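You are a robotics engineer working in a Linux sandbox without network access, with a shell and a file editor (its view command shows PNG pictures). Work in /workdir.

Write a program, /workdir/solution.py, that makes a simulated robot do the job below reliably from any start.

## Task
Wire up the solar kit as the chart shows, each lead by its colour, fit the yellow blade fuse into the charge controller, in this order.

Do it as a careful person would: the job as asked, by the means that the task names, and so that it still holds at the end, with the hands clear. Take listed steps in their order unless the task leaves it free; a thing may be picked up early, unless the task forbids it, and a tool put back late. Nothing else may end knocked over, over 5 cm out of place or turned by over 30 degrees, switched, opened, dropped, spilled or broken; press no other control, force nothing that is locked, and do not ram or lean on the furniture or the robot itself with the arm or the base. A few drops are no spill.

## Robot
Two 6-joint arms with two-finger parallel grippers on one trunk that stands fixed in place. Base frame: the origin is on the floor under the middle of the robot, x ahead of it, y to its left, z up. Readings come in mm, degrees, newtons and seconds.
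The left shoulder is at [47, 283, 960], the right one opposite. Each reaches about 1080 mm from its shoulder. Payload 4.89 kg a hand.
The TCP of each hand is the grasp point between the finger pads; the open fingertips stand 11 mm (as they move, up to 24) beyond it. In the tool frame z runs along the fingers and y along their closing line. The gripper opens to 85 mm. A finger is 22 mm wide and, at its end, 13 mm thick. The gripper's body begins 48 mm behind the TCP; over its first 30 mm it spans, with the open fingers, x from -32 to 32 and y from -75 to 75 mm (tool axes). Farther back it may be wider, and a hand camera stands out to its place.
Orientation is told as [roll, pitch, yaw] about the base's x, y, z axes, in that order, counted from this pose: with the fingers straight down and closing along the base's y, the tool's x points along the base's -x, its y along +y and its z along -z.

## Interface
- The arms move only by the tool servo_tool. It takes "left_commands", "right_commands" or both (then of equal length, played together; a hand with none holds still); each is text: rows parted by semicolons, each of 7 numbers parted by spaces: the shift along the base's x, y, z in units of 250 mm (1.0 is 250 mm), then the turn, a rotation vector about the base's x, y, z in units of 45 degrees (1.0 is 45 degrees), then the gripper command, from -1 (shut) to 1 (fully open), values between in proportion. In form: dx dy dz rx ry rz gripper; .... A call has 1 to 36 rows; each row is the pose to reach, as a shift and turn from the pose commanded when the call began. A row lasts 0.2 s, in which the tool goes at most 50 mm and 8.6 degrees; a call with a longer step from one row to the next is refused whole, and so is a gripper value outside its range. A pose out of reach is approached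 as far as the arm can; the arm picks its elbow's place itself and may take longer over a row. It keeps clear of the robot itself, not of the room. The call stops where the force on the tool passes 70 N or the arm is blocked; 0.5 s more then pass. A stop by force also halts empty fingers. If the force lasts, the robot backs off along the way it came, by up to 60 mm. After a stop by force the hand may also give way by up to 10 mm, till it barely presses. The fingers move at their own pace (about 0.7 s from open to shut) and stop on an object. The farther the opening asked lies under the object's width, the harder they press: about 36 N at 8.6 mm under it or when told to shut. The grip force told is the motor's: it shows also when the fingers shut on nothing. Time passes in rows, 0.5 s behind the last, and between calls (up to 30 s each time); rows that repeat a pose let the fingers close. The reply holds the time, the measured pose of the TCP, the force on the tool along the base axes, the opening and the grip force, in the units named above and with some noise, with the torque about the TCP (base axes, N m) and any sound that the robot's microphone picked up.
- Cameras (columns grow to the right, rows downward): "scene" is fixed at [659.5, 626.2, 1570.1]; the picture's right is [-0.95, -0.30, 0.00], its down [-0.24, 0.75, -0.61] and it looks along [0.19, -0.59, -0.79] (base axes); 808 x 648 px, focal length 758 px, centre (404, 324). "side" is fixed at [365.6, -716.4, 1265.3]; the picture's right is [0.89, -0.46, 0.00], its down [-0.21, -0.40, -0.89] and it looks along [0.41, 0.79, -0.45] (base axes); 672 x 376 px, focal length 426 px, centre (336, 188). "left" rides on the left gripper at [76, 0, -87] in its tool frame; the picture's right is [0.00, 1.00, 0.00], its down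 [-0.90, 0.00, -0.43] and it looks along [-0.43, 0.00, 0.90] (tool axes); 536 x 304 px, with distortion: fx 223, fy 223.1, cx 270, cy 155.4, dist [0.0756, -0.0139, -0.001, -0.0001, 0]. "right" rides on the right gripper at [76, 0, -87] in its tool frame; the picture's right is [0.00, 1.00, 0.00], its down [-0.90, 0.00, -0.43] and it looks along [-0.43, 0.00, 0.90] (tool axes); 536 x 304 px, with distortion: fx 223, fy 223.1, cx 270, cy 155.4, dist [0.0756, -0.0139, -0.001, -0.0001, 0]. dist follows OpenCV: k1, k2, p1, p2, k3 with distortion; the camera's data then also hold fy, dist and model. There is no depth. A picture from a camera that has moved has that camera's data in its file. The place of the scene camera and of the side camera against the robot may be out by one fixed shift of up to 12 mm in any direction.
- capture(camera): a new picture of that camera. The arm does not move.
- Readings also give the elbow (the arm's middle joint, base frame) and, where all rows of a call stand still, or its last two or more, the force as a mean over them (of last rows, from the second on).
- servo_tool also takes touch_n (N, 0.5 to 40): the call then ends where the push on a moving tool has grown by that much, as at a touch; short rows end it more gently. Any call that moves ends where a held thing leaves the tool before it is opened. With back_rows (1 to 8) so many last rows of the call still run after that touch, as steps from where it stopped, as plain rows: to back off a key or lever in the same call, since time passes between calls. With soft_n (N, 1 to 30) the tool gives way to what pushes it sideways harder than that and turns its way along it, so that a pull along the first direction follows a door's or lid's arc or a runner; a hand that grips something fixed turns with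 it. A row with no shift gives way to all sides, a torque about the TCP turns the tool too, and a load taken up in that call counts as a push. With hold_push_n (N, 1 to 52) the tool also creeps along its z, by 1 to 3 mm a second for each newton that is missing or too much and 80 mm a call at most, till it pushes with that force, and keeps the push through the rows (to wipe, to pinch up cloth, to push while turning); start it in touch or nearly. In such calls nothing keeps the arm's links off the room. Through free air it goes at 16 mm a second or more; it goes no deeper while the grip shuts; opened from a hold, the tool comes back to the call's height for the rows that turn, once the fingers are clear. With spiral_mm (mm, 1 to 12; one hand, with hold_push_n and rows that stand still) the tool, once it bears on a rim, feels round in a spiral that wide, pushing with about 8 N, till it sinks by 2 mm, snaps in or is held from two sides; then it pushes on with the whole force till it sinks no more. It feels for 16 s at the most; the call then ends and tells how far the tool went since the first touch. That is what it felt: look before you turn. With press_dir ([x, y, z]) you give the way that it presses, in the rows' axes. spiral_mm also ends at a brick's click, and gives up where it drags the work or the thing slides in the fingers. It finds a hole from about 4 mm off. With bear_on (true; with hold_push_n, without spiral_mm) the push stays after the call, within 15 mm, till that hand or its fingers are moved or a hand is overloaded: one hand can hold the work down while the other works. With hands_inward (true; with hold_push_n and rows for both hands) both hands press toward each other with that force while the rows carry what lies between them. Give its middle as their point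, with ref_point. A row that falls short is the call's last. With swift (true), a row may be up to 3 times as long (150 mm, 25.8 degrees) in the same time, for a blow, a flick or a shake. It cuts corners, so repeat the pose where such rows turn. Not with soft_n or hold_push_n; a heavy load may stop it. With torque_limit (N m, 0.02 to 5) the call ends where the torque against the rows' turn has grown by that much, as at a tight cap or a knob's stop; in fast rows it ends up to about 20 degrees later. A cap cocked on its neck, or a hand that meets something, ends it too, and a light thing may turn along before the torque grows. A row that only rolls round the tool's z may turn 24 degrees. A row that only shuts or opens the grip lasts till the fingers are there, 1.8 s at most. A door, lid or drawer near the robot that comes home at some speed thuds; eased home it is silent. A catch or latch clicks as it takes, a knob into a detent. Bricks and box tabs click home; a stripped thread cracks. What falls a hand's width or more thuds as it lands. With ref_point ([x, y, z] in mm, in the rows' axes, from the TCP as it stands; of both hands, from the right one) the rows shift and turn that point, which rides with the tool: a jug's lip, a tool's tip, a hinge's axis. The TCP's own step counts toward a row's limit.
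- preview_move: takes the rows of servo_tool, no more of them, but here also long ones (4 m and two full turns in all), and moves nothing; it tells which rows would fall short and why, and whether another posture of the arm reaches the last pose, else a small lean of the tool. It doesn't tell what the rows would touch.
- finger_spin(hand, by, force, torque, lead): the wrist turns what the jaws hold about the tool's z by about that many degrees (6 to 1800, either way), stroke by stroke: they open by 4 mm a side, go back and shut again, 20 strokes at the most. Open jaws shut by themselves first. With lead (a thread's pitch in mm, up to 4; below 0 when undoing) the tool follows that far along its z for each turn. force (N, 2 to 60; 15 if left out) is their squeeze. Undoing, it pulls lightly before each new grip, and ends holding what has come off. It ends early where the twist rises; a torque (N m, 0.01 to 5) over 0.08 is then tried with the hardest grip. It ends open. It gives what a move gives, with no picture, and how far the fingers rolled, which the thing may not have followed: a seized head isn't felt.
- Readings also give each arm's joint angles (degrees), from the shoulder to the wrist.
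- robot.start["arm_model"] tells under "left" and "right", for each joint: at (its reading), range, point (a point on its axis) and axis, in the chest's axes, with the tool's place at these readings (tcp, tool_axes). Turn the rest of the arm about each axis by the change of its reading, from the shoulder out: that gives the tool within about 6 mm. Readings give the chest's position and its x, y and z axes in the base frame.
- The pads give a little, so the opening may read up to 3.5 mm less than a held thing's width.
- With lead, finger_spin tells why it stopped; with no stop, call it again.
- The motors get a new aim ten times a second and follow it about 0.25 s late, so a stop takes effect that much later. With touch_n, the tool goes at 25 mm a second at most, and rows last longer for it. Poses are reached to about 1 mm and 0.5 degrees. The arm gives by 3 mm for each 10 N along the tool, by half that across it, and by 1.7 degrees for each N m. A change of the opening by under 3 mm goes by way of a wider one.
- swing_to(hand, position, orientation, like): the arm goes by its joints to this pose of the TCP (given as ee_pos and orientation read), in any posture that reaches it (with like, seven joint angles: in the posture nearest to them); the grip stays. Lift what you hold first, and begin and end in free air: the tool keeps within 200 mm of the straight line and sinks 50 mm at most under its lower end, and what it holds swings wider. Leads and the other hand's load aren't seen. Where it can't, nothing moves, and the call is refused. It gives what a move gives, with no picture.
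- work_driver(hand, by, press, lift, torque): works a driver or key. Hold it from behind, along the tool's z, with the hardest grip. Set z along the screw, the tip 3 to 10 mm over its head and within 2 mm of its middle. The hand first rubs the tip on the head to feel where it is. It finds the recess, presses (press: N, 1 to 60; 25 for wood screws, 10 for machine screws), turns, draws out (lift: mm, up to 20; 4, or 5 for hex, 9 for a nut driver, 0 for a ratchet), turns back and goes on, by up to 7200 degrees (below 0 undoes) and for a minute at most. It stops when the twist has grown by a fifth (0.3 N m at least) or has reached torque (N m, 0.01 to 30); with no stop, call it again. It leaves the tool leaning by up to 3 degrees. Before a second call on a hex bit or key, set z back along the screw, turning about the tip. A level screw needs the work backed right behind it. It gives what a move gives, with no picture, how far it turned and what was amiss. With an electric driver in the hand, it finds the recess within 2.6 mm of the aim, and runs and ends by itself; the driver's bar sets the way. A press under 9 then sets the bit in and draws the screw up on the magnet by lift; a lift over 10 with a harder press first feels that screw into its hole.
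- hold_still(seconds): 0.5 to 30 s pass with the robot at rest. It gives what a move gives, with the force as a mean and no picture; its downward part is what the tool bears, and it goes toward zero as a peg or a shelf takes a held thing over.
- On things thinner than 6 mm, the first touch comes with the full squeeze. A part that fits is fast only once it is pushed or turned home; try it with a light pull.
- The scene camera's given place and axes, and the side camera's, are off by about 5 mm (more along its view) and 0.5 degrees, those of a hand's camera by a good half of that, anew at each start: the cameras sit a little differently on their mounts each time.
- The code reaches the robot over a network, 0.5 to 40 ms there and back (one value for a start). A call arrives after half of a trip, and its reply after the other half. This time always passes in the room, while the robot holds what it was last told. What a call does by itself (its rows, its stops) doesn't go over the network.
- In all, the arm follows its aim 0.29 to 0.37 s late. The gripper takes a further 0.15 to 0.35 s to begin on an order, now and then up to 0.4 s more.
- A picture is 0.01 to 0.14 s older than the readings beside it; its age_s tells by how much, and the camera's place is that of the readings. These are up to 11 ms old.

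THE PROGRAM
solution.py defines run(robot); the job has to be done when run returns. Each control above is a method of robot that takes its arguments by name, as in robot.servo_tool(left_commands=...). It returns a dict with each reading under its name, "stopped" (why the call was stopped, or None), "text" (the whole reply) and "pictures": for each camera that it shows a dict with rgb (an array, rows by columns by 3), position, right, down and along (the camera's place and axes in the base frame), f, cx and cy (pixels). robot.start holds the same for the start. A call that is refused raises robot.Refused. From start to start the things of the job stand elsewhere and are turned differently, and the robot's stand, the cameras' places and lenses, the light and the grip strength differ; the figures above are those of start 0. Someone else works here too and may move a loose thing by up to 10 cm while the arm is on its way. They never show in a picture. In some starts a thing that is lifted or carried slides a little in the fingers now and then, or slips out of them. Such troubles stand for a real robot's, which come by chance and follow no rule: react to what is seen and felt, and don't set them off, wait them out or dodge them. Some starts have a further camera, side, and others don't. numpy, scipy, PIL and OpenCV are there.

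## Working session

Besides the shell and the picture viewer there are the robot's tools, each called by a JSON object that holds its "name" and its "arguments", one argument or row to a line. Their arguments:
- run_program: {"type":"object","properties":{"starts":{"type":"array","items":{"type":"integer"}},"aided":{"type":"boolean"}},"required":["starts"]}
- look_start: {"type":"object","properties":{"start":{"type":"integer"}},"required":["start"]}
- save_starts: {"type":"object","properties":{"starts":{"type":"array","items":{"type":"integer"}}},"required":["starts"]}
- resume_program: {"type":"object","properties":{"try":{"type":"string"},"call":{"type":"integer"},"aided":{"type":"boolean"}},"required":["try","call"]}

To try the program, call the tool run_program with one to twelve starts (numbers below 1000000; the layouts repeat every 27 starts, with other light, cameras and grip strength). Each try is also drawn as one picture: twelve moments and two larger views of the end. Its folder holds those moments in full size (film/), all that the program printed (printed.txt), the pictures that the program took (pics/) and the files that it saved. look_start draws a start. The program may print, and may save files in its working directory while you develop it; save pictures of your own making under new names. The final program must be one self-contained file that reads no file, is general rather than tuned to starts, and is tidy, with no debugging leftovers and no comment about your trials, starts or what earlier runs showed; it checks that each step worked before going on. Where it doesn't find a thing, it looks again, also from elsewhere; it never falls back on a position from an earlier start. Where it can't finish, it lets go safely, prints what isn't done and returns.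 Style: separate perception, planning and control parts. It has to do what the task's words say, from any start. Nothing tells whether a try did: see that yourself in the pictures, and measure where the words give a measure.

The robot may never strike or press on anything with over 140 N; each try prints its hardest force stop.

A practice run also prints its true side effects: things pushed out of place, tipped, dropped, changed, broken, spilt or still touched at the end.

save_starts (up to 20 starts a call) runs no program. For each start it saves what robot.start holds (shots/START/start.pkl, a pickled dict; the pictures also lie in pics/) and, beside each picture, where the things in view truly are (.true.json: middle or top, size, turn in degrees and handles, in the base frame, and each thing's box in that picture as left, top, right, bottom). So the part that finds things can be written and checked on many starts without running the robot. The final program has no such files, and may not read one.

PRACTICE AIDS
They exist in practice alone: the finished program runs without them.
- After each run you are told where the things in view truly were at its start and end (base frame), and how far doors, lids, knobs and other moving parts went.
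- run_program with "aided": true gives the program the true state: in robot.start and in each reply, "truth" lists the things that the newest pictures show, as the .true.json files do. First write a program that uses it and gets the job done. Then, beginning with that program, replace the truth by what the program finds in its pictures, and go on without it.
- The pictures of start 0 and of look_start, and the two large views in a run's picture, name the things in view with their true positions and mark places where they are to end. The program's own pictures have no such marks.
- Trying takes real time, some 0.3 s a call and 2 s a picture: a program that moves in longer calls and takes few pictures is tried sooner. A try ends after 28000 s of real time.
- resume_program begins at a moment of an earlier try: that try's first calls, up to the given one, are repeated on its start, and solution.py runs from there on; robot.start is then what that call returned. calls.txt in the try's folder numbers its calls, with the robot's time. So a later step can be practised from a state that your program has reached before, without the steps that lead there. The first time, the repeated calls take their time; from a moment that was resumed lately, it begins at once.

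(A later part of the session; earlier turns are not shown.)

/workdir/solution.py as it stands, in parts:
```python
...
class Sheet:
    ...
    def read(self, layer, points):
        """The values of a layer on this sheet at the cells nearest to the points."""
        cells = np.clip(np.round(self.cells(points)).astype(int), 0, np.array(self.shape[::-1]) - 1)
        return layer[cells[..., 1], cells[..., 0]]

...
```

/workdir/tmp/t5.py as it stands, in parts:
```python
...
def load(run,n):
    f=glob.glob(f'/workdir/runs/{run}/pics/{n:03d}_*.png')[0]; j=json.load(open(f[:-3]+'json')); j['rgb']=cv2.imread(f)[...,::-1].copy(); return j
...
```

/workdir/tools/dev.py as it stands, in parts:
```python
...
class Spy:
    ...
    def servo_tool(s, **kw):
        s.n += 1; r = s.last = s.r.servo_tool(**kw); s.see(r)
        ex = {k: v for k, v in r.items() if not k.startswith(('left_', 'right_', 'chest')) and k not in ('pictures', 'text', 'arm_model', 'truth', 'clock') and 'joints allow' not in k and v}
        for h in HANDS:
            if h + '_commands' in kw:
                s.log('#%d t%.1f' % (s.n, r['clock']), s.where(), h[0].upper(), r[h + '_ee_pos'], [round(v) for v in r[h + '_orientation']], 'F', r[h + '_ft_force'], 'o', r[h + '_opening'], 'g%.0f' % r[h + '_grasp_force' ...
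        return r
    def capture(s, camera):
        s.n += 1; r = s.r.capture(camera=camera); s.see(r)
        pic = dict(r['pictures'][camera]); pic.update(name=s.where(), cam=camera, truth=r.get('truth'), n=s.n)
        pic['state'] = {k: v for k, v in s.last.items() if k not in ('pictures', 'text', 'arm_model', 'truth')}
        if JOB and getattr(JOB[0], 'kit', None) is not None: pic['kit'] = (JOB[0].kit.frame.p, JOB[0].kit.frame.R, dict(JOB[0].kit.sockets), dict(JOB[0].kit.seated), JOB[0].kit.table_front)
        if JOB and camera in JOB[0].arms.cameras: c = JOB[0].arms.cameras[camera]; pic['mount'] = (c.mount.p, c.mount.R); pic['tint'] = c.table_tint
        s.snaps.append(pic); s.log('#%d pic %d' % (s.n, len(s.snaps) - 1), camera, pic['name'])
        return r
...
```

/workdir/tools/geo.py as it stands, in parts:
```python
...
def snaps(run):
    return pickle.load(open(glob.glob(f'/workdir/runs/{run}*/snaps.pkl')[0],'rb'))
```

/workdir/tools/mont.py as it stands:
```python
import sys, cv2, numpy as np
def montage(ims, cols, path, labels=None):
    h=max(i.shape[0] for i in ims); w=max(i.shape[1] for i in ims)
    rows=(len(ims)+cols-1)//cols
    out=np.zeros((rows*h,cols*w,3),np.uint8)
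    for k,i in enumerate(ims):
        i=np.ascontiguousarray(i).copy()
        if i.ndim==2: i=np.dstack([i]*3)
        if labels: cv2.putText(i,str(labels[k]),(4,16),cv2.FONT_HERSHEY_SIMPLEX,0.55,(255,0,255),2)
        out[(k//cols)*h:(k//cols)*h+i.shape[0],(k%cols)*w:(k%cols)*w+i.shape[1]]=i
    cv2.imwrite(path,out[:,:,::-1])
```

```bash
cd /workdir; cat tools/dev.py; cat tools/off.py; cat tools/ed.py; cat tmp/t4.py; cat tmp/t5.py
```

```text
# ---- development hooks (never part of the final file) ----
import pickle, resource, time, traceback
np.set_printoptions(precision=1, suppress=True, linewidth=200)
class Spy:
    def __init__(s, robot):
        s.r = robot; s.start = robot.start; s.Refused = robot.Refused; s.last = robot.start; s.snaps = []; s.n = 0
        s.f = open('trace.txt', 'w'); s.truth = {}; s.see(robot.start)
    def see(s, r):
        got = {}
        for t in r.get('truth') or []: got.setdefault(t['name'], []).append(t)
        s.truth.update(got)
    def where(s):
        return '>'.join(f.name for f in traceback.extract_stack()[:-2] if f.filename == __file__ and not f.name.startswith('<') and f.name not in ('run', '_run', '_call', 'follow', 'look', 'wire', 'handle', 'connect', 'prepare', 'work_at', 'hold'))[-50:]
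    def log(s, *a): print(*a, file=s.f, flush=True)
    def servo_tool(s, **kw):
        s.n += 1; r = s.last = s.r.servo_tool(**kw); s.see(r)
        ex = {k: v for k, v in r.items() if not k.startswith(('left_', 'right_', 'chest')) and k not in ('pictures', 'text', 'arm_model', 'truth', 'clock') and 'joints allow' not in k and v}
        for h in HANDS:
            if h + '_commands' in kw:
                s.log('#%d t%.1f' % (s.n, r['clock']), s.where(), h[0].upper(), r[h + '_ee_pos'], [round(v) for v in r[h + '_orientation']], 'F', r[h + '_ft_force'], 'o', r[h + '_opening'], 'g%.0f' % r[h + '_grasp_force'], ex or '')
        return r
    def capture(s, camera):
        s.n += 1; r = s.r.capture(camera=camera); s.see(r)
        pic = dict(r['pictures'][camera]); pic.update(name=s.where(), cam=camera, truth=r.get('truth'), n=s.n)
        pic['state'] = {k: v for k, v in s.last.items() if k not in ('pictures', 'text', 'arm_model', 'truth')}
        if JOB and getattr(JOB[0], 'kit', None) is not None: pic['kit'] = (JOB[0].kit.frame.p, JOB[0].kit.frame.R, dict(JOB[0].kit.sockets), dict(JOB[0].kit.seated), JOB[0].kit.table_front)
        if JOB and camera in JOB[0].arms.cameras: c = JOB[0].arms.cameras[camera]; pic['mount'] = (c.mount.p, c.mount.R); pic['tint'] = c.table_tint
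        s.snaps.append(pic); s.log('#%d pic %d' % (s.n, len(s.snaps) - 1), camera, pic['name'])
        return r
    def save(s): pickle.dump([dict(p, rgb=cv2.imencode('.png', p['rgb'])[1].tobytes()) for p in s.snaps], open('snaps.pkl', 'wb'))
JOB = []; SPY = []
def trace(*a): SPY[0].log('   ', *a)
def trace_hold(skills, home):
    hand = skills.grasp.hand; skills.arms.look(hand); T = SPY[0].snaps[-1]['truth']
    want = (skills.arms.pose(hand) @ skills.held).p
    near = [np.array(t['centre']) - want for t in T or [] if skills.grasp.thing.colour in t['name'] and ('plug' in t['name'] or 'blade' in t['name'])]
    if near: trace('hold truth-nominal', min(near, key=np.linalg.norm))
_run = run
def run(robot):
    SPY[:] = [Spy(robot)]; t0 = time.time()
    try: _run(SPY[0])
    except Exception: SPY[0].log(traceback.format_exc()); print('CRASH', traceback.format_exc().splitlines()[-1])
    finally: SPY[0].save(); print('real %.0f s, cpu %.0f s, %d MB, %d pics' % (time.time() - t0, time.process_time(), resource.getrusage(resource.RUSAGE_SELF).ru_maxrss / 1024, len(SPY[0].snaps)))
"""offline helpers: load the src parts as one namespace"""
import glob, pickle, sys, time
sys.path.insert(0,'/workdir/tools')
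from mont import montage
for _f in sorted(glob.glob('/workdir/src/*.py')): exec(compile(open(_f).read(),_f,'exec'))
def mkview(p,cams):
    h=p['cam']; st=p['state']
    if h not in cams: cams[h]=Camera(p)
    v=View(cams[h],p,Pose(vec(*st[h+'_ee_pos']),turn('xyz',st[h+'_orientation'])@FINGERS_DOWN),st[h+'_opening'])
    v.rgb=p['rgb']; v.name=p.get('name'); return v
def draw(v,things=(),s=1.5,im=None):
    im=cv2.resize(v.rgb if im is None else im,None,fx=s,fy=s,interpolation=cv2.INTER_CUBIC)
    for t in things:
        for hull in SHAPES[t.kind]+(BLADES if t.kind=='fuse' else []):
            uv=v.project(t.pose.to_world(hull))
            if uv.min()<-999: continue
            cv2.polylines(im,[cv2.convexHull(((uv+.5)*s-.5).round().astype('i4'))],True,(0,255,0),1)
        u=(v.project(t.pose.p)*s).astype(int); cv2.putText(im,'%s%.2f'%(t.kind[0],t.match),(int(u[0])+10,int(u[1])-12),0,0.4,(0,0,0),1)
    return im
def trace(*a): print(*a)
JOB=[]
np.set_printoptions(precision=1,suppress=True,linewidth=190)
class Run:
    """views of a run, with the final calibration"""
    def __init__(s,name):
        s.dir=sorted(glob.glob(f'/workdir/runs/{name}'))[-1]; s.L=pickle.load(open(s.dir+'/snaps.pkl','rb')); s.cams={}
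        for p in s.L:
            if isinstance(p['rgb'],bytes): p['rgb']=cv2.imdecode(np.frombuffer(p['rgb'],np.uint8),1)
            if p['cam'] not in s.cams: s.cams[p['cam']]=Camera(p)
            c=s.cams[p['cam']]
            if 'mount' in p: c.mount=Pose(*p['mount']); c.table_tint=p['tint']
        s.start=int(s.dir.split('start')[-1])
    def view(s,i): return mkview(s.L[i],s.cams)
    def kit(s,i=-1):
        k=next(p['kit'] for p in s.L[i:] if 'kit' in p); return Kit(Pose(k[0],k[1]),dict(k[2]),dict(k[3]),k[4])
    def named(s,n): return [i for i,p in enumerate(s.L) if n in p['name']]
    def truth(s,i,n): return [np.array(t['centre']) for t in s.L[i]['truth'] or [] if n in t['name']]
    def space(s,i=-1):
        sp=Space(pickle.load(open('/workdir/shots/0/start.pkl','rb'))); sp.update(s.kit(i)); return sp
def boxes(v,kit,s=1.5,bx=None):
    im=cv2.resize(v.rgb,None,fx=s,fy=s,interpolation=cv2.INTER_CUBIC)
    for lo,hi in (kit.device_boxes() if bx is None else bx):
        if hi[1]-lo[1]>1000: continue
        C=box_corners(lo,hi)
        for i,j in itertools.combinations(range(8),2):
            if bin(i^j).count('1')==1:
                uv=v.project(kit.frame.to_world(np.linspace(C[i],C[j],8)))
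                if uv.min()>-999: cv2.polylines(im,[(((uv+.5)*s-.5)*16).round().astype('i4')],False,(255,0,255),1,cv2.LINE_AA,4)
    return im
def edit(p,*pairs):
    p='/workdir/src/'+p; s=open(p).read()
    for a,b in pairs:
        assert a in s,(p,a[:70]); s=s.replace(a,b)
    open(p,'w').write(s)
def cut(p,a,b,new=''):
    p='/workdir/src/'+p; s=open(p).read(); i=s.index(a); j=s.index(b,i) if b else len(s); open(p,'w').write(s[:i]+new+s[j:])
import pickle,glob,numpy as np,collections
for d in sorted(glob.glob('/workdir/runs/0[12][0-9]_*/snaps.pkl')):
    if int(d.split('/')[-2][:3])<16: continue
    try: L=pickle.load(open(d,'rb'))
    except Exception: continue
    S=collections.defaultdict(list)
    for i,p in enumerate(L):
        for t in p['truth'] or []:
            c=np.array(t['centre'])
            if 'plug' in t['name'] and 858<c[0]<868 and 772<c[2]<778: S[t['name'].split()[0],int(round(c[1]/5)*5)].append((i,int(c[0])))
    for k,v in S.items():
        if min(x for _,x in v[1:] or v)<=864: print(d.split('/')[-2],k,' '.join(f'{i}:{x-860}' for j,(i,x) in enumerate(v) if j==0 or x!=v[j-1][1]),'last',v[-1][0])
exec(open('/workdir/tools/off.py').read())
import json
def load(run,n):
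    f=glob.glob(f'/workdir/runs/{run}/pics/{n:03d}_*.png')[0]; j=json.load(open(f[:-3]+'json')); j['rgb']=cv2.imread(f)[...,::-1].copy(); return j
if __name__=='__main__':
    print({k:v for k,v in load('029_start3008',319).items() if k!='rgb'})
    ims=[];lab=[]
    for n in (319,353,367,383,397,413,428,444,458,475,491,505,520,536,550,564,580,595,613,628,642,656,672,686,700,716,730,747,762,778,793,807,823,837,851):
        j=load('029_start3008',n); c=Camera(j); P=Pose(vec(*j['position']),np.column_stack([j['right'],j['down'],j['along']]))
        sh=Sheet(vec(865,100,782),vec(0,-1,0),vec(-1,0,0),(80,60),0.35)
        px=c.project(P.to_local(sh.points)).astype('f4'); ims.append(cv2.remap(j['rgb'],px[...,0],px[...,1],cv2.INTER_CUBIC)); lab.append(str(n))
    montage(ims,7,'/workdir/tmp/a.png',lab)
```

```bash
cd /workdir; cat src/34_find_things.py | sed -n 1,135p; python3 tmp/t4.py
```

```text
# --- The loose things -----------------------------------------------------------------

@dataclass
class Thing:
    """A loose thing as seen. match is the overlap of its modelled outline with its colour (0 to 1)."""
    kind: str
    colour: str
    pose: Pose
    match: float = 1.0
    trust: float = 1.0      # grows as the view is nearer, steeper and less obstructed
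    view: View = None

    @property
    def name(self):
        return "fuse rest" if self.kind == "rest" else f"{self.colour} {self.kind}"

    @property
    def hulls(self):
        return [self.pose.to_world(hull) for hull in SHAPES[self.kind]]

    @property
    def size(self):
        return np.ptp(SHAPES[self.kind][0], axis=0)

    @property
    def extent(self):
        """Points of the thing's outline in its own frame, with what sticks out of it."""
        return np.vstack([box_corners(-self.size / 2, self.size / 2), *METAL_PARTS[self.kind]])

    @property
    def underside(self):
        return self.pose.p[2] - HALF_HEIGHT[self.kind]

    def on_controller(self, kit):
        return self.underside > kit.table + CASE_HEIGHT / 2

    @property
    def merit(self):
        return (self.match - 0.6) * min(self.trust, 1.0)

    def distance(self, point):
        return float(np.linalg.norm((self.pose.p - point)[:2]))


def hidden_pixels(view, kit, colour, distance):
    """Pixels that tell nothing of a thing of this colour that lies at this distance."""
    hidden = view.fingers | (view.depth_to(kit.frame, grown(kit.plug_boxes(), 2.0)) < distance)
    devices = view.depth_to(kit.frame, grown(kit.device_boxes(), 2.0))
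    if colour in ("red", "yellow"):
        return hidden | (devices < distance - 12)
    return hidden | np.isfinite(devices)


def descend(cost, start, steps):
    """A local minimum of cost near start; steps are the sizes of the first moves."""
    simplex = np.vstack([start, start + np.diag(steps)])
    result = minimize(cost, start, method="Nelder-Mead",
                      options={"initial_simplex": simplex, "xatol": 0.15, "fatol": 0.5, "maxfev": 50 * len(start)})
    return result.x, result.fun


class Patch:
    """The surroundings of a point in one view, to which outlines of things of one colour are fitted."""

    def __init__(self, view, kit, colour, centre):
        self.view, self.colour, self.eye = view, colour, view.pose.p
        distance = float(np.linalg.norm(centre - self.eye))
        self.sheet = Sheet.facing(self.eye, centre, 120, max(0.8, distance / 240))
        self.own = self.sample(view.layers[colour])
        self.known = 1 - view.sample(hidden_pixels(view, kit, colour, distance), self.sheet.points, 1.0)
        self.weight = self.known * (1 - 0.9 * self.sample(view.other_leads(colour)))
        coloured = self.own * self.known * (colour != "white")
        self.no_metal = cv2.blur(np.maximum(self.sample(view.bare), coloured), (3, 3))
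        self.leave_out([])

    def sample(self, image):
        return self.view.sample(image, self.sheet.points)

    def outline(self, hulls):
        return self.sheet.outline(self.eye, hulls)

    def leave_out(self, neighbours):
        """From now on, the colour that these things explain counts for nothing."""
        self.taken = self.outline([hull for thing in neighbours for hull in thing.hulls])
        self.costs = self.weight * (1 - 2 * self.own) * (1 - self.taken) + 0.1 * self.taken

    def misfit(self, thing):
        """Falls as the outline covers more of the colour and less of anything else; in mm squared."""
        misfit = float((self.costs * self.outline(thing.hulls)).sum()) * self.sheet.pitch ** 2
        if thing.kind == "plug":
            barrel = self.sheet.cells_seen(self.eye, thing.pose.to_world([(x, 0, 1) for x in (18, 20, 22)]))
            misfit += 70 * ndimage.map_coordinates(self.no_metal, barrel.T[::-1], order=1).mean()
        return misfit

    def settle(self, thing):
        """(the thing moved and turned on its surface to where it fits best, its misfit)"""
        def placed(values):
            return replace(thing, pose=level_pose((*values[:2], thing.pose.p[2]), values[2]))

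        values, misfit = descend(lambda v: self.misfit(placed(v)), vec(*thing.pose.p[:2], thing.pose.heading),
                                 vec(2, 2, 8))
        return placed(values), misfit

    def search(self, kind, surface, near=None):
        """(the thing of this kind that fits best around the patch's middle or near a point, its misfit)"""
        height = surface + HALF_HEIGHT[kind]
        middle = on_level(self.eye, self.sheet.centre, height)
        around, reach = (middle, 28) if near is None else (near, 10)
        around = self.sheet.at(self.sheet.cells_seen(self.eye, around[None]))
        far = np.linalg.norm(self.sheet.points - around, axis=2) > reach
        starts = []
        for heading in range(0, 360 if kind == "plug" else 180, 15):
            thing = Thing(kind, self.colour, level_pose(middle, heading), view=self.view)
            scores = cv2.filter2D(self.costs, -1, self.outline(thing.hulls), borderType=cv2.BORDER_CONSTANT)
            cell = np.unravel_index(np.where(far, np.inf, scores).argmin(), scores.shape)
            starts.append(replace(thing, pose=level_pose(on_level(self.eye, self.sheet.points[cell], height), heading)))
        starts.sort(key=self.misfit)
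        rival = next(other for other in starts if abs(wrap(other.pose.heading - starts[0].pose.heading)) > 40)
        return min(self.settle(starts[0]), self.settle(rival), key=lambda fit: fit[1])

    def judged(self, thing):
        """The thing with its match and its trust."""
        outline = self.outline(thing.hulls)
        bulky = cv2.morphologyEx(self.own, cv2.MORPH_OPEN, disc(7 / self.sheet.pitch))
        ring = cv2.dilate(outline, disc(9 / self.sheet.pitch)) * (1 - outline) * self.weight * (1 - self.taken)
        seen = (outline * self.weight).sum()
        match = (outline * self.weight * self.own).sum() / max(seen + (ring * bulky).sum(), 1e-6)
        sight = thing.pose.p - self.eye
        trust = (seen / max(outline.sum(), 1e-6)) ** 2 * -unit(sight)[2] * 300 / np.linalg.norm(sight)
        return replace(thing, match=float(match), trust=float(trust))

    def blade_evidence(self, fuse):
        """How clearly two stripes stand out from their surroundings on the side of the fuse that its x points to."""
025_start2016 ('red', 25) 71:5 82:6 93:2 95:5 last 116
```

```bash
cd /workdir; cat src/30_view.py; sed -n 60,102p src/10_geometry.py
```

```text
# ======================================================================================
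# Perception
# ======================================================================================

def ramp(x, low, high):
    return np.clip((x - low) / (high - low), 0.0, 1.0)


def disc(diameter):
    return cv2.getStructuringElement(cv2.MORPH_ELLIPSE, (int(diameter) | 1,) * 2)


def first_hit(origin, rays, boxes):
    """Distance along each ray to the nearest of the boxes; infinite where it misses them all."""
    inverse = (1.0 / np.where(np.abs(rays) < 1e-6, 1e-6, rays)).astype(np.float32)
    nearest = np.full(rays.shape[:-1], np.inf, np.float32)
    for low, high in (boxes - origin).astype(np.float32):
        a, b = low * inverse, high * inverse
        near, far = np.minimum(a, b), np.maximum(a, b)
        enter = np.maximum(np.maximum(near[..., 0], near[..., 1]), near[..., 2])
        leave = np.minimum(np.minimum(far[..., 0], far[..., 1]), far[..., 2])
        nearest = np.where((enter <= leave) & (leave > 0), np.minimum(nearest, enter), nearest)
    return nearest


def on_level(eye, point, height):
    """Where the line of sight through the point meets a level plane."""
    return eye + (point - eye) * (height - eye[2]) / (point[2] - eye[2])


def grown(boxes, margin):
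    return boxes + np.array([[-margin], [margin]])


class Camera:
    """A hand camera: its lens, how it really sits on its mount, and how the table looks to it."""

    def __init__(self, picture):
        self.focal = vec(picture["f"], picture.get("fy", picture["f"]))
        self.centre = vec(picture["cx"], picture["cy"])
        self.dist = np.array(picture.get("dist", np.zeros(5)), float)
        self.mount = Pose(np.zeros(3), np.eye(3))
        self.table_tint = None
        height, width = picture["rgb"].shape[:2]
        pixels = np.dstack(np.meshgrid(np.arange(width), np.arange(height))).reshape(-1, 1, 2)
        flat = cv2.undistortPoints((pixels - self.centre) / self.focal, np.eye(3), self.dist)
        self.rays = unit(np.dstack([flat.reshape(height, width, 2), np.ones((height, width))]))

    def project(self, points):
        """Pixels of points given in the camera's frame; far outside the picture if out of sight."""
        depth = np.maximum(points[..., 2], 1e-3)
        x, y = points[..., 0] / depth, points[..., 1] / depth
        r2 = x * x + y * y
        k1, k2, p1, p2, k3 = self.dist
        gain = 1 + r2 * (k1 + r2 * (k2 + r2 * k3))
        bent = np.stack([x * gain + 2 * p1 * x * y + p2 * (r2 + 2 * x * x),
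                         y * gain + p1 * (r2 + 2 * y * y) + 2 * p2 * x * y], -1)
        return np.where(r2[..., None] < 2.5, bent * self.focal + self.centre, -1e4)


class View:
    """One picture with its colour layers. Tints are log colour ratios, less those of the table."""

    def __init__(self, camera, picture, tool, opening):
        self.camera, self.tool = camera, tool
        axes = np.column_stack([picture["right"], picture["down"], picture["along"]])
        self.told = Pose(np.array(picture["position"], float), Rotation.from_matrix(axes).as_matrix())
        self.rays = camera.rays @ self.pose.R.T
        self.fingers = np.isfinite(first_hit(tool.to_local(self.pose.p), self.rays @ tool.R,
                                             grown(finger_boxes(opening), 1.0)))
        logs = np.log(picture["rgb"].astype(np.float32) + 6.0)
        self.bright = logs[..., 1]
        tint = cv2.GaussianBlur(np.dstack([logs[..., 0] - self.bright, logs[..., 2] - self.bright]), (0, 0), 0.7)
        if camera.table_tint is None:
            camera.table_tint = self._commonest_warm_tint(tint)
        tint -= camera.table_tint
        self.warm, self.cool = tint[..., 0], tint[..., 1]
        self.bare = (np.abs(self.warm) < 0.04) & (np.abs(self.cool) < 0.08) & ~self.fingers & (self.bright > 3.9)
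        self.light = self.bright - self._table_brightness()
        self.layers = self._colour_layers()
        self._depths = {}

    @property
    def pose(self):
        return self.told @ self.camera.mount

    def _commonest_warm_tint(self, tint):
        """The table is the largest bright, warm-coloured surface in sight."""
        values = tint[~self.fingers & (self.bright > 4.2) & (tint[..., 0] - tint[..., 1] > 0.25)]
        middle = np.median(values, axis=0)
        for radius in (0.15, 0.08, 0.05):
            middle = np.median(values[np.linalg.norm(values - middle, axis=1) < radius], axis=0)
        return middle

    def _table_brightness(self):
        """How bright the bare table is around each pixel, shadows included."""
        weight = self.bare.astype(np.float32)
        overall = float(np.median(self.bright[self.bare])) if self.bare.any() else 4.9
        total = cv2.blur(self.bright * weight, (41, 41)) + 0.01 * overall
        return total / (cv2.blur(weight, (41, 41)) + 0.01)

    def _colour_layers(self):
        """For each colour, how far each pixel belongs to it (0 to 1)."""
        warm, cool, light = self.warm, self.cool, self.light
        red = ramp(warm + 0.5 * np.minimum(cool, 0), 0.22, 0.5)
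        blue = ramp(np.minimum(cool, 0.6 * cool - 0.7 * warm), 0.27, 0.47)
        yellow = ramp(-cool + 0.4 * np.minimum(light, 0), 0.25, 0.5) * ramp(warm, -0.25, -0.12) * (1 - red)
        vivid = cv2.dilate(np.maximum(red, blue), disc(5))
        grey = ramp(0.9 * cool - 0.45 * warm, 0.06, 0.15) * (1 - vivid)
        wood = ramp(0.55 * warm - 0.85 * cool, 0.05, 0.11) * ramp(warm, 0.02, 0.05)
        wood *= 1 - cv2.dilate(np.maximum(red, yellow), disc(5))
        return {"red": red, "blue": blue, "yellow": yellow, "grey": grey, "wood": wood,
                "white": grey * ramp(light, -0.45, -0.15),
                "green": ramp(-warm - np.maximum(cool, 0), 0.15, 0.35),
                "black": ramp(-light, 0.55, 0.85) * (np.abs(warm) < 0.25)}

    def other_leads(self, colour):
        """How far each pixel belongs to a lead of another colour, blurred fringes included."""
        others = cv2.dilate(np.max([self.layers[other] for other in COLOURS if other != colour], axis=0), disc(3))
        return others * (1 - self.layers[colour])

    def project(self, points):
        return self.camera.project(self.pose.to_local(points))

    def sample(self, image, points, outside=0.0):
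        pixels = self.project(points).astype(np.float32)
        return cv2.remap(np.asarray(image, np.float32), pixels[..., 0], pixels[..., 1], cv2.INTER_LINEAR,
                         borderMode=cv2.BORDER_CONSTANT, borderValue=outside)

    def ray(self, pixel):
        return self.rays[int(round(pixel[1])), int(round(pixel[0]))]

    def depth_to(self, frame, boxes):
        """For each pixel, the distance to the nearest of the boxes, which are given in frame."""
        key = (frame.p.tobytes(), boxes.tobytes())
        if key not in self._depths:
            self._depths[key] = first_hit(frame.to_local(self.pose.p), self.rays @ frame.R, boxes)
        return self._depths[key]


class Sheet:
    """A rectangular grid of points on a plane, onto which a view can be laid."""

    def __init__(self, centre, across, down, size, pitch):
        self.centre, self.across, self.down, self.pitch = np.asarray(centre, float), across, down, pitch
        self.normal = np.cross(across, down)
        self.shape = (int(size[1] / pitch) | 1, int(size[0] / pitch) | 1)
        self.middle = (vec(*self.shape[::-1]) - 1) / 2
        self.points = self.at(np.dstack(np.meshgrid(np.arange(self.shape[1]), np.arange(self.shape[0]))))

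    @classmethod
    def facing(cls, eye, centre, size, pitch):
        along = unit(centre - eye)
        across = unit(np.cross(along, vec(0.31, 0.95, 0.05) if abs(along[2]) > 0.6 else UP))
        return cls(centre, across, np.cross(along, across), (size, size), pitch)

    def at(self, cells):
        offsets = (np.asarray(cells, float) - self.middle) * self.pitch
        return self.centre + offsets[..., :1] * self.across + offsets[..., 1:] * self.down

    def cells(self, points):
        offsets = points - self.centre
        return np.stack([offsets @ self.across, offsets @ self.down], -1) / self.pitch + self.middle

    def read(self, layer, points):
        """The values of a layer on this sheet at the cells nearest to the points."""
        cells = np.clip(np.round(self.cells(points)).astype(int), 0, np.array(self.shape[::-1]) - 1)
        return layer[cells[..., 1], cells[..., 0]]

    def cells_seen(self, eye, points):
        """The cells in line with the points, as seen from the eye."""
        normal, rays = self.normal, points - eye
        return self.cells(eye + rays * ((self.centre - eye) @ normal / (rays @ normal))[:, None])

    def outline(self, eye, hulls, fine=3):
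        """The share of each cell that convex bodies cover, as seen from the eye."""
        canvas = np.zeros((self.shape[0] * fine, self.shape[1] * fine), np.uint8)
        for hull in hulls:
            corners = np.round(((self.cells_seen(eye, hull) + 0.5) * fine - 0.5) * 16).astype(np.int32)
            cv2.fillConvexPoly(canvas, cv2.convexHull(corners), 255, cv2.LINE_8, 4)
        return cv2.resize(canvas, self.shape[::-1], interpolation=cv2.INTER_AREA).astype(np.float32) / 255

@dataclass
class Pose:
    """A frame: its origin, and its axes as the columns of a matrix."""
    p: np.ndarray
    R: np.ndarray

    def __matmul__(self, other):
        return Pose(self.p + self.R @ other.p, self.R @ other.R)

    def inverse(self):
        return Pose(-self.R.T @ self.p, self.R.T)

    def to_world(self, points):
        return np.asarray(points, float) @ self.R.T + self.p

    def to_local(self, points):
        return (np.asarray(points, float) - self.p) @ self.R

    def shifted(self, offset):
        return Pose(self.p + offset, self.R)

    def turned(self, rotvec, pivot):
        R = from_rotvec(rotvec)
        return Pose(pivot + R @ (self.p - pivot), R @ self.R)

    @property
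    def heading(self):
        return heading_of(self.R[:, 0])


def level_pose(point, heading):
    return Pose(np.asarray(point, float), turn("z", heading))


def box_corners(low, high):
    return np.array(list(itertools.product(*zip(low, high))), float)


def fingertip_reach(opening):
    """How far the fingertips stand beyond the TCP; the four-bar fingers advance as they shut."""
    return math.sqrt(57.5 ** 2 - (opening / 2 - 5.7) ** 2) - 33.2
```

```bash
cd /workdir; grep -n "pic 8[0-9] \|pic 9[0-6] \|plan\|SETBACK" runs/025_start2016/trace.txt | sed -n 1,60p | cut -c1-200; head -5 runs/028_start3003/calls.txt; wc -l runs/028_start3003/calls.txt; ls runs/028_start3003/pics | wc -l
```

```text
88:    plan yellow fuse [620.7 -41.2 744.3] ('carry', 'fuse', '13', 'right', (0, 0, 15, 0, 0, 14, 1.2), (array([909.6,   6.8, 810. ]), 40), None, None)
97:    SETBACK the fingers shut to 0.3 mm on the yellow fuse
101:    plan yellow fuse [ 590.5 -131.5  744.3] ('carry', 'fuse', '13', 'right', (0, 0, 15, 0, 0, 14, 1.2), (array([909.6,   6.8, 810. ]), 40), None, None)
153:    plan blue plug [766.7  89.6 746.8] ('fit', 'plug', '5', 'right', (0, 0, 5, 0, -2, 14, 1.5), None, ('controller', 'fan'), array([ 703.1, -545.6, 1404.8]))
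179:    plan blue plug [ 710.6 -536.7  746.8] ('fit', 'plug', '0', 'right', (0, 0, 25, 0, -2, 14, 1.5), None, ('fan', 'fan'), None)
230:    plan yellow plug [ 618.6 -174.3  746.8] ('fit', 'plug', '1', 'left', (0, 0, 25, 0, -2, 14, 1.5), None, ('controller', 'panel'), array([ 705.9,  444.4, 1404.8]))
256:    plan yellow plug [698.8 396.8 746.8] ('fit', 'plug', '0', 'left', (0, 0, 25, 0, -2, 14, 1.5), None, ('panel', 'panel'), None)
303:    plan white plug [647.1  24.5 746.8] ('fit', 'plug', '0', 'right', (0, 0, 25, 0, -2, 14, 1.5), None, ('controller', 'lamp'), array([ 688. , -590.6, 1404.8]))
329:    plan white plug [ 691.2 -556.   746.8] ('fit', 'plug', '0', 'right', (0, 0, 25, 0, -2, 14, 1.5), None, ('lamp', 'lamp'), None)
372:    plan red plug [786.8 -43.4 746.8] ('fit', 'plug', '0', 'right', (0, 0, 25, 0, -2, 14, 1.5), None, ('battery', 'battery'), array([ 658.8, -290.5, 1404.8]))
397:    plan red plug [ 664.  -270.5  746.8] ('fit', 'plug', '7', 'right', (0, 0, 25, 0, -2, 14, 4.6), None, ('controller', 'battery'), None)
437:    SETBACK not seated ('controller', 'battery')
453:    plan red plug [872.6  22.3 746.8] ('fit', 'plug', '6', 'left', (0, 0, 25, 0, -7, 14, 1.5), None, ('controller', 'battery'), None)
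455:#288 pic 80 left do>finish_leads>_carry_out>close_in
468:#300 pic 81 left finish_leads>_carry_out>plug_in>_insert>trace_hold
476:#306 pic 82 right do>restore_rest>find>view
480:#308 pic 83 right do>check_sockets>view
483:#310 pic 84 right do>check_sockets>view
486:#312 pic 85 right do>check_sockets>view
491:#314 pic 86 right do>check_sockets>view
492:    SETBACK not seated ('controller', 'battery')
495:#317 pic 87 left do>check_sockets>view
498:#319 pic 88 left do>check_sockets>view
502:#321 pic 89 right do>finish_leads>find>view
506:#324 pic 90 left do>finish_leads>find>_look_closer>view
508:    plan red plug [873.5  22.3 746.8] ('fit', 'plug', '7', 'left', (0, 0, 25, 0, -7, 14, 1.5), None, ('controller', 'battery'), None)
510:#326 pic 91 left do>finish_leads>_carry_out>close_in
521:#336 pic 92 left finish_leads>_carry_out>plug_in>_insert>trace_hold
531:#341 pic 93 left do>finish_leads>_carry_out>plug_in>_insert
535:#345 pic 94 left finish_leads>_carry_out>plug_in>_insert>trace_hold
545:#352 pic 95 right do>restore_rest>find>view
549:#354 pic 96 right do>check_sockets>view
561:    SETBACK not seated ('controller', 'battery')
577:    plan red plug [873.4  22.2 746.8] ('fit', 'plug', '7', 'left', (0, 0, 25, 0, -7, 14, 1.5), None, ('controller', 'battery'), None)
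632:    SETBACK not seated ('controller', 'battery')
1 2.7 s servo_tool
2 2.8 s capture
3 3.0 s capture
4 6.1 s servo_tool
5 19.4 s servo_tool
298 runs/028_start3003/calls.txt
158
```

```bash
cd /workdir; python3 - <<'E'
import pickle,glob,numpy as np,collections
C=collections.Counter(); first=collections.Counter()
for d in sorted(glob.glob('/workdir/runs/0[12][0-9]_*/snaps.pkl')):
    if int(d.split('/')[-2][:3])<16: continue
    try: L=pickle.load(open(d,'rb'))
    except Exception: continue
    S=collections.defaultdict(list)
    for i,p in enumerate(L):
        for t in p['truth'] or []:
            c=np.array(t['centre'])
            if 'plug' in t['name'] and 858<c[0]<868 and 772<c[2]<778: S[t['name'].split()[0],int(round(c[1]/5)*5)].append((i,int(c[0])))
    for k,v in S.items(): C[v[0][1],v[-1][1]]+=1
    C['runs']+=1
print(C)
E
cat runs/028_start3003/printed.txt | tail -30 | cut -c1-400
```

```text
Counter({(866, 866): 162, (865, 865): 26, 'runs': 25, (866, 865): 4})
Done: the kit is wired and the fuse is fitted.
```

```bash
cd /workdir; cat runs/029_start3008/printed.txt | cut -c1-200 | head; awk '$1>=270 && $1<=356' runs/029_start3008/calls.txt | awk '{printf "%s:%s%s ", $1,$2,($4=="capture"?"*":"")}'; echo; ls runs/029_start3008/pics | head -8; echo; cat runs/028_start3005/printed.txt; awk '$1>=255' runs/028_start3005/calls.txt | awk '{printf "%s:%s%s ", $1,$2,($4=="capture"?"*":"")}'; echo; echo;  awk '{printf "%s:%s%s ", $1,$2,($4=="capture"?"*":"")}' runs/028_start3003/calls.txt
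```

```text
Setback: the fuse would not go into its holder
Not done: the fuse
270:1046.6 271:1051.3 272:1051.3* 273:1054.5 274:1054.5* 275:1057.4 276:1057.4* 277:1061.6 278:1061.6* 279:1068.9 280:1068.9* 281:1071.8 282:1073.0 283:1075.7 284:1077.3 285:1079.1 286:1084.7 287:1086.7 288:1087.9 289:1091.5 290:1098.0 291:1099.3 292:1101.1 293:1102.3 294:1104.2 295:1105.8 296:1107.4 297:1111.9 298:1128.7 299:1130.0 300:1131.2 301:1133.5 302:1135.5 303:1141.0 304:1143.3 305:1144.5 306:1145.3 307:1147.0 308:1148.8 309:1154.9 310:1154.9* 311:1159.9 312:1159.9* 313:1162.6 314:1163.9 315:1166.5 316:1168.5 317:1170.2 318:1174.3 319:1176.3 320:1178.8 321:1180.4 322:1182.0 323:1185.5 324:1185.5* 325:1189.7 326:1189.7* 327:1192.3 328:1193.6 329:1196.0 330:1198.5 331:1200.1 332:1203.6 333:1205.6 334:1208.0 335:1208.8 336:1210.5 337:1212.1 338:1215.2 339:1215.2* 340:1219.4 341:1219.4* 342:1222.0 343:1223.3 344:1225.7 345:1228.2 346:1229.8 347:1230.6 348:1232.7 349:1235.1 350:1236.8 351:1238.4 352:1241.5 353:1241.5* 354:1245.3 355:1245.3* 356:1248.0 
000_left.json
000_left.png
000_right.json
000_right.png
000_scene.json
000_scene.png
000_side.json
000_side.png

Setback: the fuse would not go into its holder
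Setback: the fingers shut to 0.0 mm on the yellow fuse
Done: the kit is wired and the fuse is fitted.
255:992.2 256:998.4 257:1007.0 258:1008.6 259:1010.1 260:1011.3 261:1014.6 262:1016.3 263:1017.9 264:1020.9 265:1020.9* 266:1026.3 267:1026.3* 268:1029.2 269:1029.2* 270:1032.0 271:1032.0* 272:1036.3 273:1041.2 274:1041.2* 275:1044.2 276:1044.2* 277:1047.5 278:1047.5* 279:1052.6 280:1052.6* 281:1059.3 282:1059.3* 283:1062.0 284:1063.2 285:1065.9 286:1067.5 287:1069.3 288:1074.8 289:1076.8 290:1078.1 291:1082.5 292:1083.5 293:1085.2 294:1086.4 295:1088.4 296:1089.8 297:1091.5 298:1095.9 299:1112.4 300:1113.6 301:1115.2 302:1116.2 303:1118.5 304:1120.3 305:1125.8 306:1128.1 307:1129.3 308:1130.1 309:1131.7 310:1133.5 311:1138.8 312:1143.7 313:1143.7* 314:1150.7 315:1150.7* 316:1153.3 317:1154.6 318:1157.2 319:1159.0 320:1160.6 321:1162.5 322:1168.5 323:1168.5* 324:1171.2 325:1171.2* 326:1176.4 327:1182.0 328:1182.0* 329:1184.7 330:1185.9 331:1188.5 332:1190.2 333:1192.0 334:1197.2 335:1199.3 336:1200.5 337:1204.9 338:1207.4 339:1209.0 340:1211.0 341:1211.0* 342:1212.4 343:1217.0 

1:2.7 2:2.8* 3:3.0* 4:6.1 5:19.4 6:19.5* 7:24.2 8:29.3 9:29.3* 10:32.5 11:32.5* 12:35.7 13:35.8* 14:39.2 15:39.2* 16:42.4 17:42.4* 18:46.8 19:52.0 20:52.0* 21:55.1 22:55.2* 23:58.4 24:58.4* 25:61.8 26:61.8* 27:65.0 28:65.1* 29:71.8 30:71.8* 31:74.7 32:74.7* 33:77.6 34:77.6* 35:82.5 36:82.5* 37:85.3 38:85.3* 39:88.4 40:88.5* 41:92.6 42:92.7* 43:96.5 44:96.6* 45:96.7* 46:99.3 47:99.3* 48:99.5* 49:129.7 50:129.7* 51:134.9 52:134.9* 53:137.6 54:140.2 55:142.1 56:143.7 57:146.0 58:148.0 59:150.5 60:152.1 61:153.7 62:157.2 63:157.2* 64:161.3 65:161.3* 66:161.5* 67:164.0 68:164.0* 69:164.2* 70:189.0 71:192.1 72:192.1* 73:202.6 74:207.7 75:207.8* 76:210.4 77:211.6 78:214.1 79:215.9 80:217.6 81:247.4 82:265.6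 83:295.3 84:298.6 85:300.3 86:301.7 87:302.9 88:306.0 89:308.1 90:309.7 91:314.0 92:314.1* 93:319.5 94:319.5* 95:322.2 96:323.4 97:326.1 98:327.9 99:329.6 100:333.0 101:336.5 102:343.3 103:344.9 104:346.4 105:347.6 106:351.0 107:352.6 108:354.3 109:358.0 110:358.1* 111:358.2* 112:360.8 113:360.8* 114:360.9* 115:378.5 116:381.3 117:381.4* 118:390.1 119:395.2 120:395.2* 121:398.2 122:399.4 123:402.1 124:403.7 125:405.4 126:434.3 127:455.9 128:485.6 129:488.6 130:490.2 131:491.6 132:492.9 133:496.2 134:497.9 135:499.5 136:503.8 137:503.9* 138:510.0 139:510.0* 140:512.8 141:514.1 142:516.7 143:518.6 144:520.2 145:523.6 146:527.8 147:534.5 148:536.1 149:537.5 150:538.8 151:541.6 152:543.3 153:544.9 154:548.6 155:548.7* 156:548.8* 157:551.4 158:551.4* 159:551.5* 160:569.6 161:569.6* 162:578.8 163:578.8* 164:581.8 165:583.0 166:585.6 167:587.3 168:588.9 169:622.5 170:623.5 171:652.8 172:657.1 173:659.1 174:661.4 175:662.2 176:663.8 177:665.6 178:670.4 179:670.4* 180:670.5* 181:673.1 182:673.1* 183:673.3* 184:691.6 185:691.6* 186:701.4 187:701.5* 188:704.4 189:705.7 190:708.3 191:710.1 192:711.8 193:742.5 194:772.1 195:775.2 196:776.9 197:778.3 198:779.6 199:783.0 200:785.0 201:786.7 202:790.8 203:790.8* 204:796.9 205:797.0* 206:799.8 207:801.1 208:803.7 209:805.4 210:807.0 211:810.4 212:816.3 213:824.8 214:826.5 215:827.9 216:829.1 217:832.5 218:834.1 219:835.7 220:839.5 221:839.5* 222:839.6* 223:842.2 224:842.2* 225:842.4* 226:852.1 227:852.1* 228:860.0 229:860.1* 230:863.0 231:865.7 232:867.3 233:869.0 234:896.4 235:897.2 236:926.9 237:930.1 238:931.8 239:933.2 240:934.4 241:937.7 242:939.3 243:940.9 244:945.0 245:945.1* 246:951.8 247:951.9* 248:954.7 249:955.9 250:958.6 251:960.4 252:962.0 253:965.5 254:972.8 255:981.6 256:983.2 257:984.6 258:985.9 259:988.4 260:998.0 261:999.4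 262:1000.8 263:1002.9 264:1004.7 265:1008.0 266:1008.0* 267:1013.4 268:1013.5* 269:1016.4 270:1016.4* 271:1019.3 272:1019.3* 273:1023.7 274:1028.6 275:1028.6* 276:1031.7 277:1031.8* 278:1035.0 279:1035.1* 280:1039.2 281:1039.2* 282:1045.9 283:1046.0* 284:1048.6 285:1049.9 286:1052.5 287:1054.3 288:1056.2 289:1061.7 290:1063.7 291:1064.9 292:1069.4 293:1071.9 294:1073.8 295:1075.8 296:1075.8* 297:1080.6 298:1081.8 
```

```bash
cd /workdir; grep -h "hold truth-nominal" runs/01[6-9]*/trace.txt runs/02*/trace.txt | sed 's/.*\[//; s/\]//' | python3 -c "
import sys,numpy as np
A=np.array([[float(x) for x in l.split()] for l in sys.stdin]); print(A.shape); np.set_printoptions(precision=1,suppress=True)
print(np.percentile(A,[0,1,5,25,50,75,95,99,100],axis=0))
print(A[(np.abs(A[:,0])>2.5)|(np.abs(A[:,1])>1.5)|(A[:,2]>2.5)|(A[:,2]<-6)])"; grep -h "push to\|spiral to\|rock to" runs/01[6-9]*/trace.txt runs/02*/trace.txt | awk '{print $1, $NF}' | sort | uniq -c
```

```text
(455, 3)
[[-3.4 -2.  -7.6]
 [-2.7 -0.7 -5.2]
 [-0.9 -0.5 -4.5]
 [-0.2 -0.2 -0.4]
 [ 0.4  0.   0. ]
 [ 1.   0.3  0.4]
 [ 1.7  0.5  1.7]
 [ 2.5  0.6  6.6]
 [ 8.9  1.   7.5]]
[[-0.4 -0.1  5.5]
 [ 2.   0.2  4.1]
 [ 8.9 -0.5  1.3]
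 [ 1.  -2.   3.3]
 [-0.8 -0.2 -7.6]
 [-0.3 -0.1 -6.3]
 [ 3.5 -0.7  0.2]
 [-0.4 -0.3  4.1]
 [-2.7  0.2 -1.6]
 [-0.1  0.3  2.8]
 [-3.2 -0.2  3.4]
 [-3.1 -0.   6.6]
 [-2.8 -0.3  6.7]
 [-3.4  0.5  6.7]
 [-3.4 -0.5  7.5]
 [ 6.1  0.1  3.7]
 [ 2.9 -0.3  4.7]
 [ 0.1  0.3  3.8]
 [ 0.5 -0.4  6.6]
 [ 0.2  0.2  6.9]
 [ 0.7  0.3  3.2]
 [ 2.6 -0.1 -0.4]
 [ 1.5  0.1  6.6]]
     24 push None
    431 push snap
     28 rock None
      9 rock snap
      4 spiral None
      9 spiral snap
```

```bash
cd /workdir
cat > exp/peek.py <<'E'
import numpy as np
def show(robot, tag, cams):
    got = {}
    for cam in cams:
        for t in robot.capture(camera=cam).get('truth') or []:
            if 'plug' in t['name'] or 'blade' in t['name']: got[t['name'], round(t['centre'][1] / 8)] = t
    for t in got.values(): print(tag, t['name'], t['centre'], t.get('yaw'), t.get('tilt'), t.get('size') if 'blade' in t['name'] else '')
def state(r, h): print(h, r[h + '_ee_pos'], r[h + '_orientation'], r[h + '_ft_force'], r[h + '_opening'], r[h + '_grasp_force'], r.get('heard'), r.get('stopped'))
def run(robot):
    s = robot.start
    for h in ('left', 'right'): state(s, h)
    show(robot, 'A', ('scene', 'left', 'right'))
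    for h in ('left', 'right'):
        if s[h + '_grasp_force'] > 5 and s[h + '_opening'] > 20:
            rows = '; '.join(f'0 0 {-2.5 * i / 250:.5f} 0 0 0 -1' for i in range(1, 15))
            r = robot.servo_tool(**{h + '_commands': rows}, touch_n=25); state(r, h); print(r[h + '_moment'])
            show(robot, 'B', (h, 'scene'))
E
cp exp/peek.py solution.py
```

```text
(no output)
```

{"name": "resume_program", "arguments": {
  "try": "029_start3008",
  "call": 288,
  "aided": true
}}

```text
start 3008: the program ran to its end; ended at 1085 s after 3 calls; force stops 0; side effects: none; picture: runs/031_start3008/film.png
truly, at the start (base frame, mm): yellow kit lead middle [610.0, -265.0, 743.0]; yellow barrel plug middle [656.0, -110.0, 747.0], turned 15.0 degrees; yellow barrel plug middle [696.0, -128.0, 747.0], turned 12.0 degrees; red kit lead middle [740.0, -215.0, 743.0]; red barrel plug middle [723.0, -51.0, 747.0], turned 105.0 degrees; red barrel plug middle [764.0, -65.0, 747.0], turned 49.0 degrees; white kit lead middle [626.0, 317.0, 743.0]; white barrel plug middle [637.0, 155.0, 747.0], turned 109.0 degrees; white barrel plug middle [680.0, 164.0, 747.0], turned 96.0 degrees; blue kit lead middle [777.0, 328.0, 743.0]; blue barrel plug middle [800.0, 168.0, 747.0], turned 123.0 degrees; blue barrel plug middle [843.0, 180.0, 747.0], turned 103.0 degrees; yellow blade fuse middle [732.0, 33.0, 744.0], turned -68.0 degrees; charge controller middle [941.0, 50.0, 779.0], turned -90.0 degrees; fuse rest middle [661.0, 41.0, 748.0], turned -95.0 degrees
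truly, at the end (base frame, mm): yellow kit lead middle [748.0, 235.0, 743.0]; yellow barrel plug middle [856.0, 66.0, 747.0], turned -13.0 degrees; yellow barrel plug middle [716.0, 501.0, 747.0], turned 57.0 degrees; red kit lead middle [740.0, -214.0, 743.0]; red barrel plug middle [743.0, -54.0, 747.0], turned 93.0 degrees; red barrel plug middle [762.0, -64.0, 747.0], turned 96.0 degrees; white kit lead middle [626.0, 317.0, 743.0]; white barrel plug middle [638.0, 155.0, 747.0], turned 21.0 degrees; white barrel plug middle [680.0, 164.0, 747.0], turned 96.0 degrees; blue kit lead middle [763.0, -149.0, 756.0]; blue barrel plug middle [866.0, 25.0, 775.0], turned 160.0 degrees; blue barrel plug middle [866.0, -325.0, 775.0], turned -134.0 degrees; yellow blade fuse middle [913.0, 112.0, 810.0], turned -50.0 degrees; charge controller middle [941.0, 50.0, 779.0], turned -90.0 degrees; wiring chart middle [1134.0, -25.0, 873.0], turned -95.0 degrees; fuse rest middle [661.0, 41.0, 748.0], turned -95.0 degrees
left [913.2, 10.8, 875.5] [-0.2, -36.0, -0.2] [0.2, 0.6, -0.2] 0.3 19.4 None None
right [527.7, -551.1, 1080.7] [0.7, -0.7, 0.9] [-0.1, -1.5, -0.5] 28.1 0.2 None None
A yellow barrel plug [856.0, 66.0, 747.0] -13.0 90 
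A yellow barrel plug [716.0, 501.0, 747.0] 57.0 90 
A red barrel plug [743.0, -54.0, 747.0] 93.0 90 
A red barrel plug [762.0, -64.0, 747.0] 96.0 90 
A white barrel plug [638.0, 155.0, 747.0] 21.0 90 
A white barrel plug [680.0, 164.0, 747.0] 96.0 90 
A blue barrel plug [866.0, 25.0, 775.0] 160.0 91 
A blue barrel plug [866.0, -325.0, 775.0] -134.0 90 
A yellow blade fuse [913.0, 112.0, 810.0] -50.0 90 [29.0, 9.0, 30.0]
```

```bash
cd /workdir; cp tmp/final_028.py solution.py; cat tmp/p.py; ls runs/028_start3003/pics | grep png | tail -14; cat > tmp/t6.py <<'E'
exec(open('/workdir/tools/off.py').read())
ims=[]
for n in (266,268,270,272,275,277):
    f=glob.glob(f'/workdir/runs/028_start3003/pics/{n:03d}_*.png')
    if f: ims.append(cv2.resize(cv2.imread(f[0])[20:230,118:418,::-1],None,fx=2,fy=2,interpolation=cv2.INTER_CUBIC))
montage(ims,3,'/workdir/tmp/a.png',[str(i) for i in range(len(ims))])
E
python3 tmp/t6.py
```

```text
"""p.py RUN/n,n ... : pictures of a run by number"""
import cv2,sys,glob
sys.path.insert(0,'/workdir/tools')
from mont import montage
o=dict(x.split('=') for x in sys.argv[1:] if '=' in x); s=float(o.get('s',1)); ims=[];lab=[]
for a in sys.argv[1:]:
    if '=' in a: continue
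    r,I=a.split('/')
    for i in I.split(','):
        im=cv2.imread(glob.glob(f'/workdir/runs/{r}/pics/{int(i):03d}_*.png')[0])[::-1,::-1,::-1]
        ims.append(cv2.resize(im,None,fx=s,fy=s,interpolation=cv2.INTER_CUBIC)); lab.append(r[-4:]+'/'+i)
montage(ims,int(o.get('c',3)),'/workdir/tmp/a.png',lab)
267_left.png
269_left.png
287_left.png
289_left.png
309_left.png
311_right.png
313_right.png
315_right.png
318_left.png
320_left.png
323_left.png
325_left.png
327_left.png
340_left.pngTraceback (most recent call last):
  File "/workdir/tmp/t6.py", line 6, in <module>
    montage(ims,3,'/workdir/tmp/a.png',[str(i) for i in range(len(ims))])
    ~~~~~~~^^^^^^^^^^^^^^^^^^^^^^^^^^^^^^^^^^^^^^^^^^^^^^^^^^^^^^^^^^^^^^
  File "/workdir/tools/mont.py", line 3, in montage
    h=max(i.shape[0] for i in ims); w=max(i.shape[1] for i in ims)
ValueError: max() iterable argument is empty
```

```bash
cd /workdir; cat > tmp/t6.py <<'E'
exec(open('/workdir/tools/off.py').read())
ims=[]
for n in (309,311,313,315,318,320,323):
    f=glob.glob(f'/workdir/runs/028_start3003/pics/{n:03d}_*.png')
    if f: ims.append(cv2.resize(cv2.imread(f[0])[::-1,::-1,::-1][40:250,118:418],None,fx=2,fy=2,interpolation=cv2.INTER_CUBIC))
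montage(ims,3,'/workdir/tmp/a.png',[str(i) for i in range(len(ims))])
E
python3 tmp/t6.py
```

```text
(no output)
```

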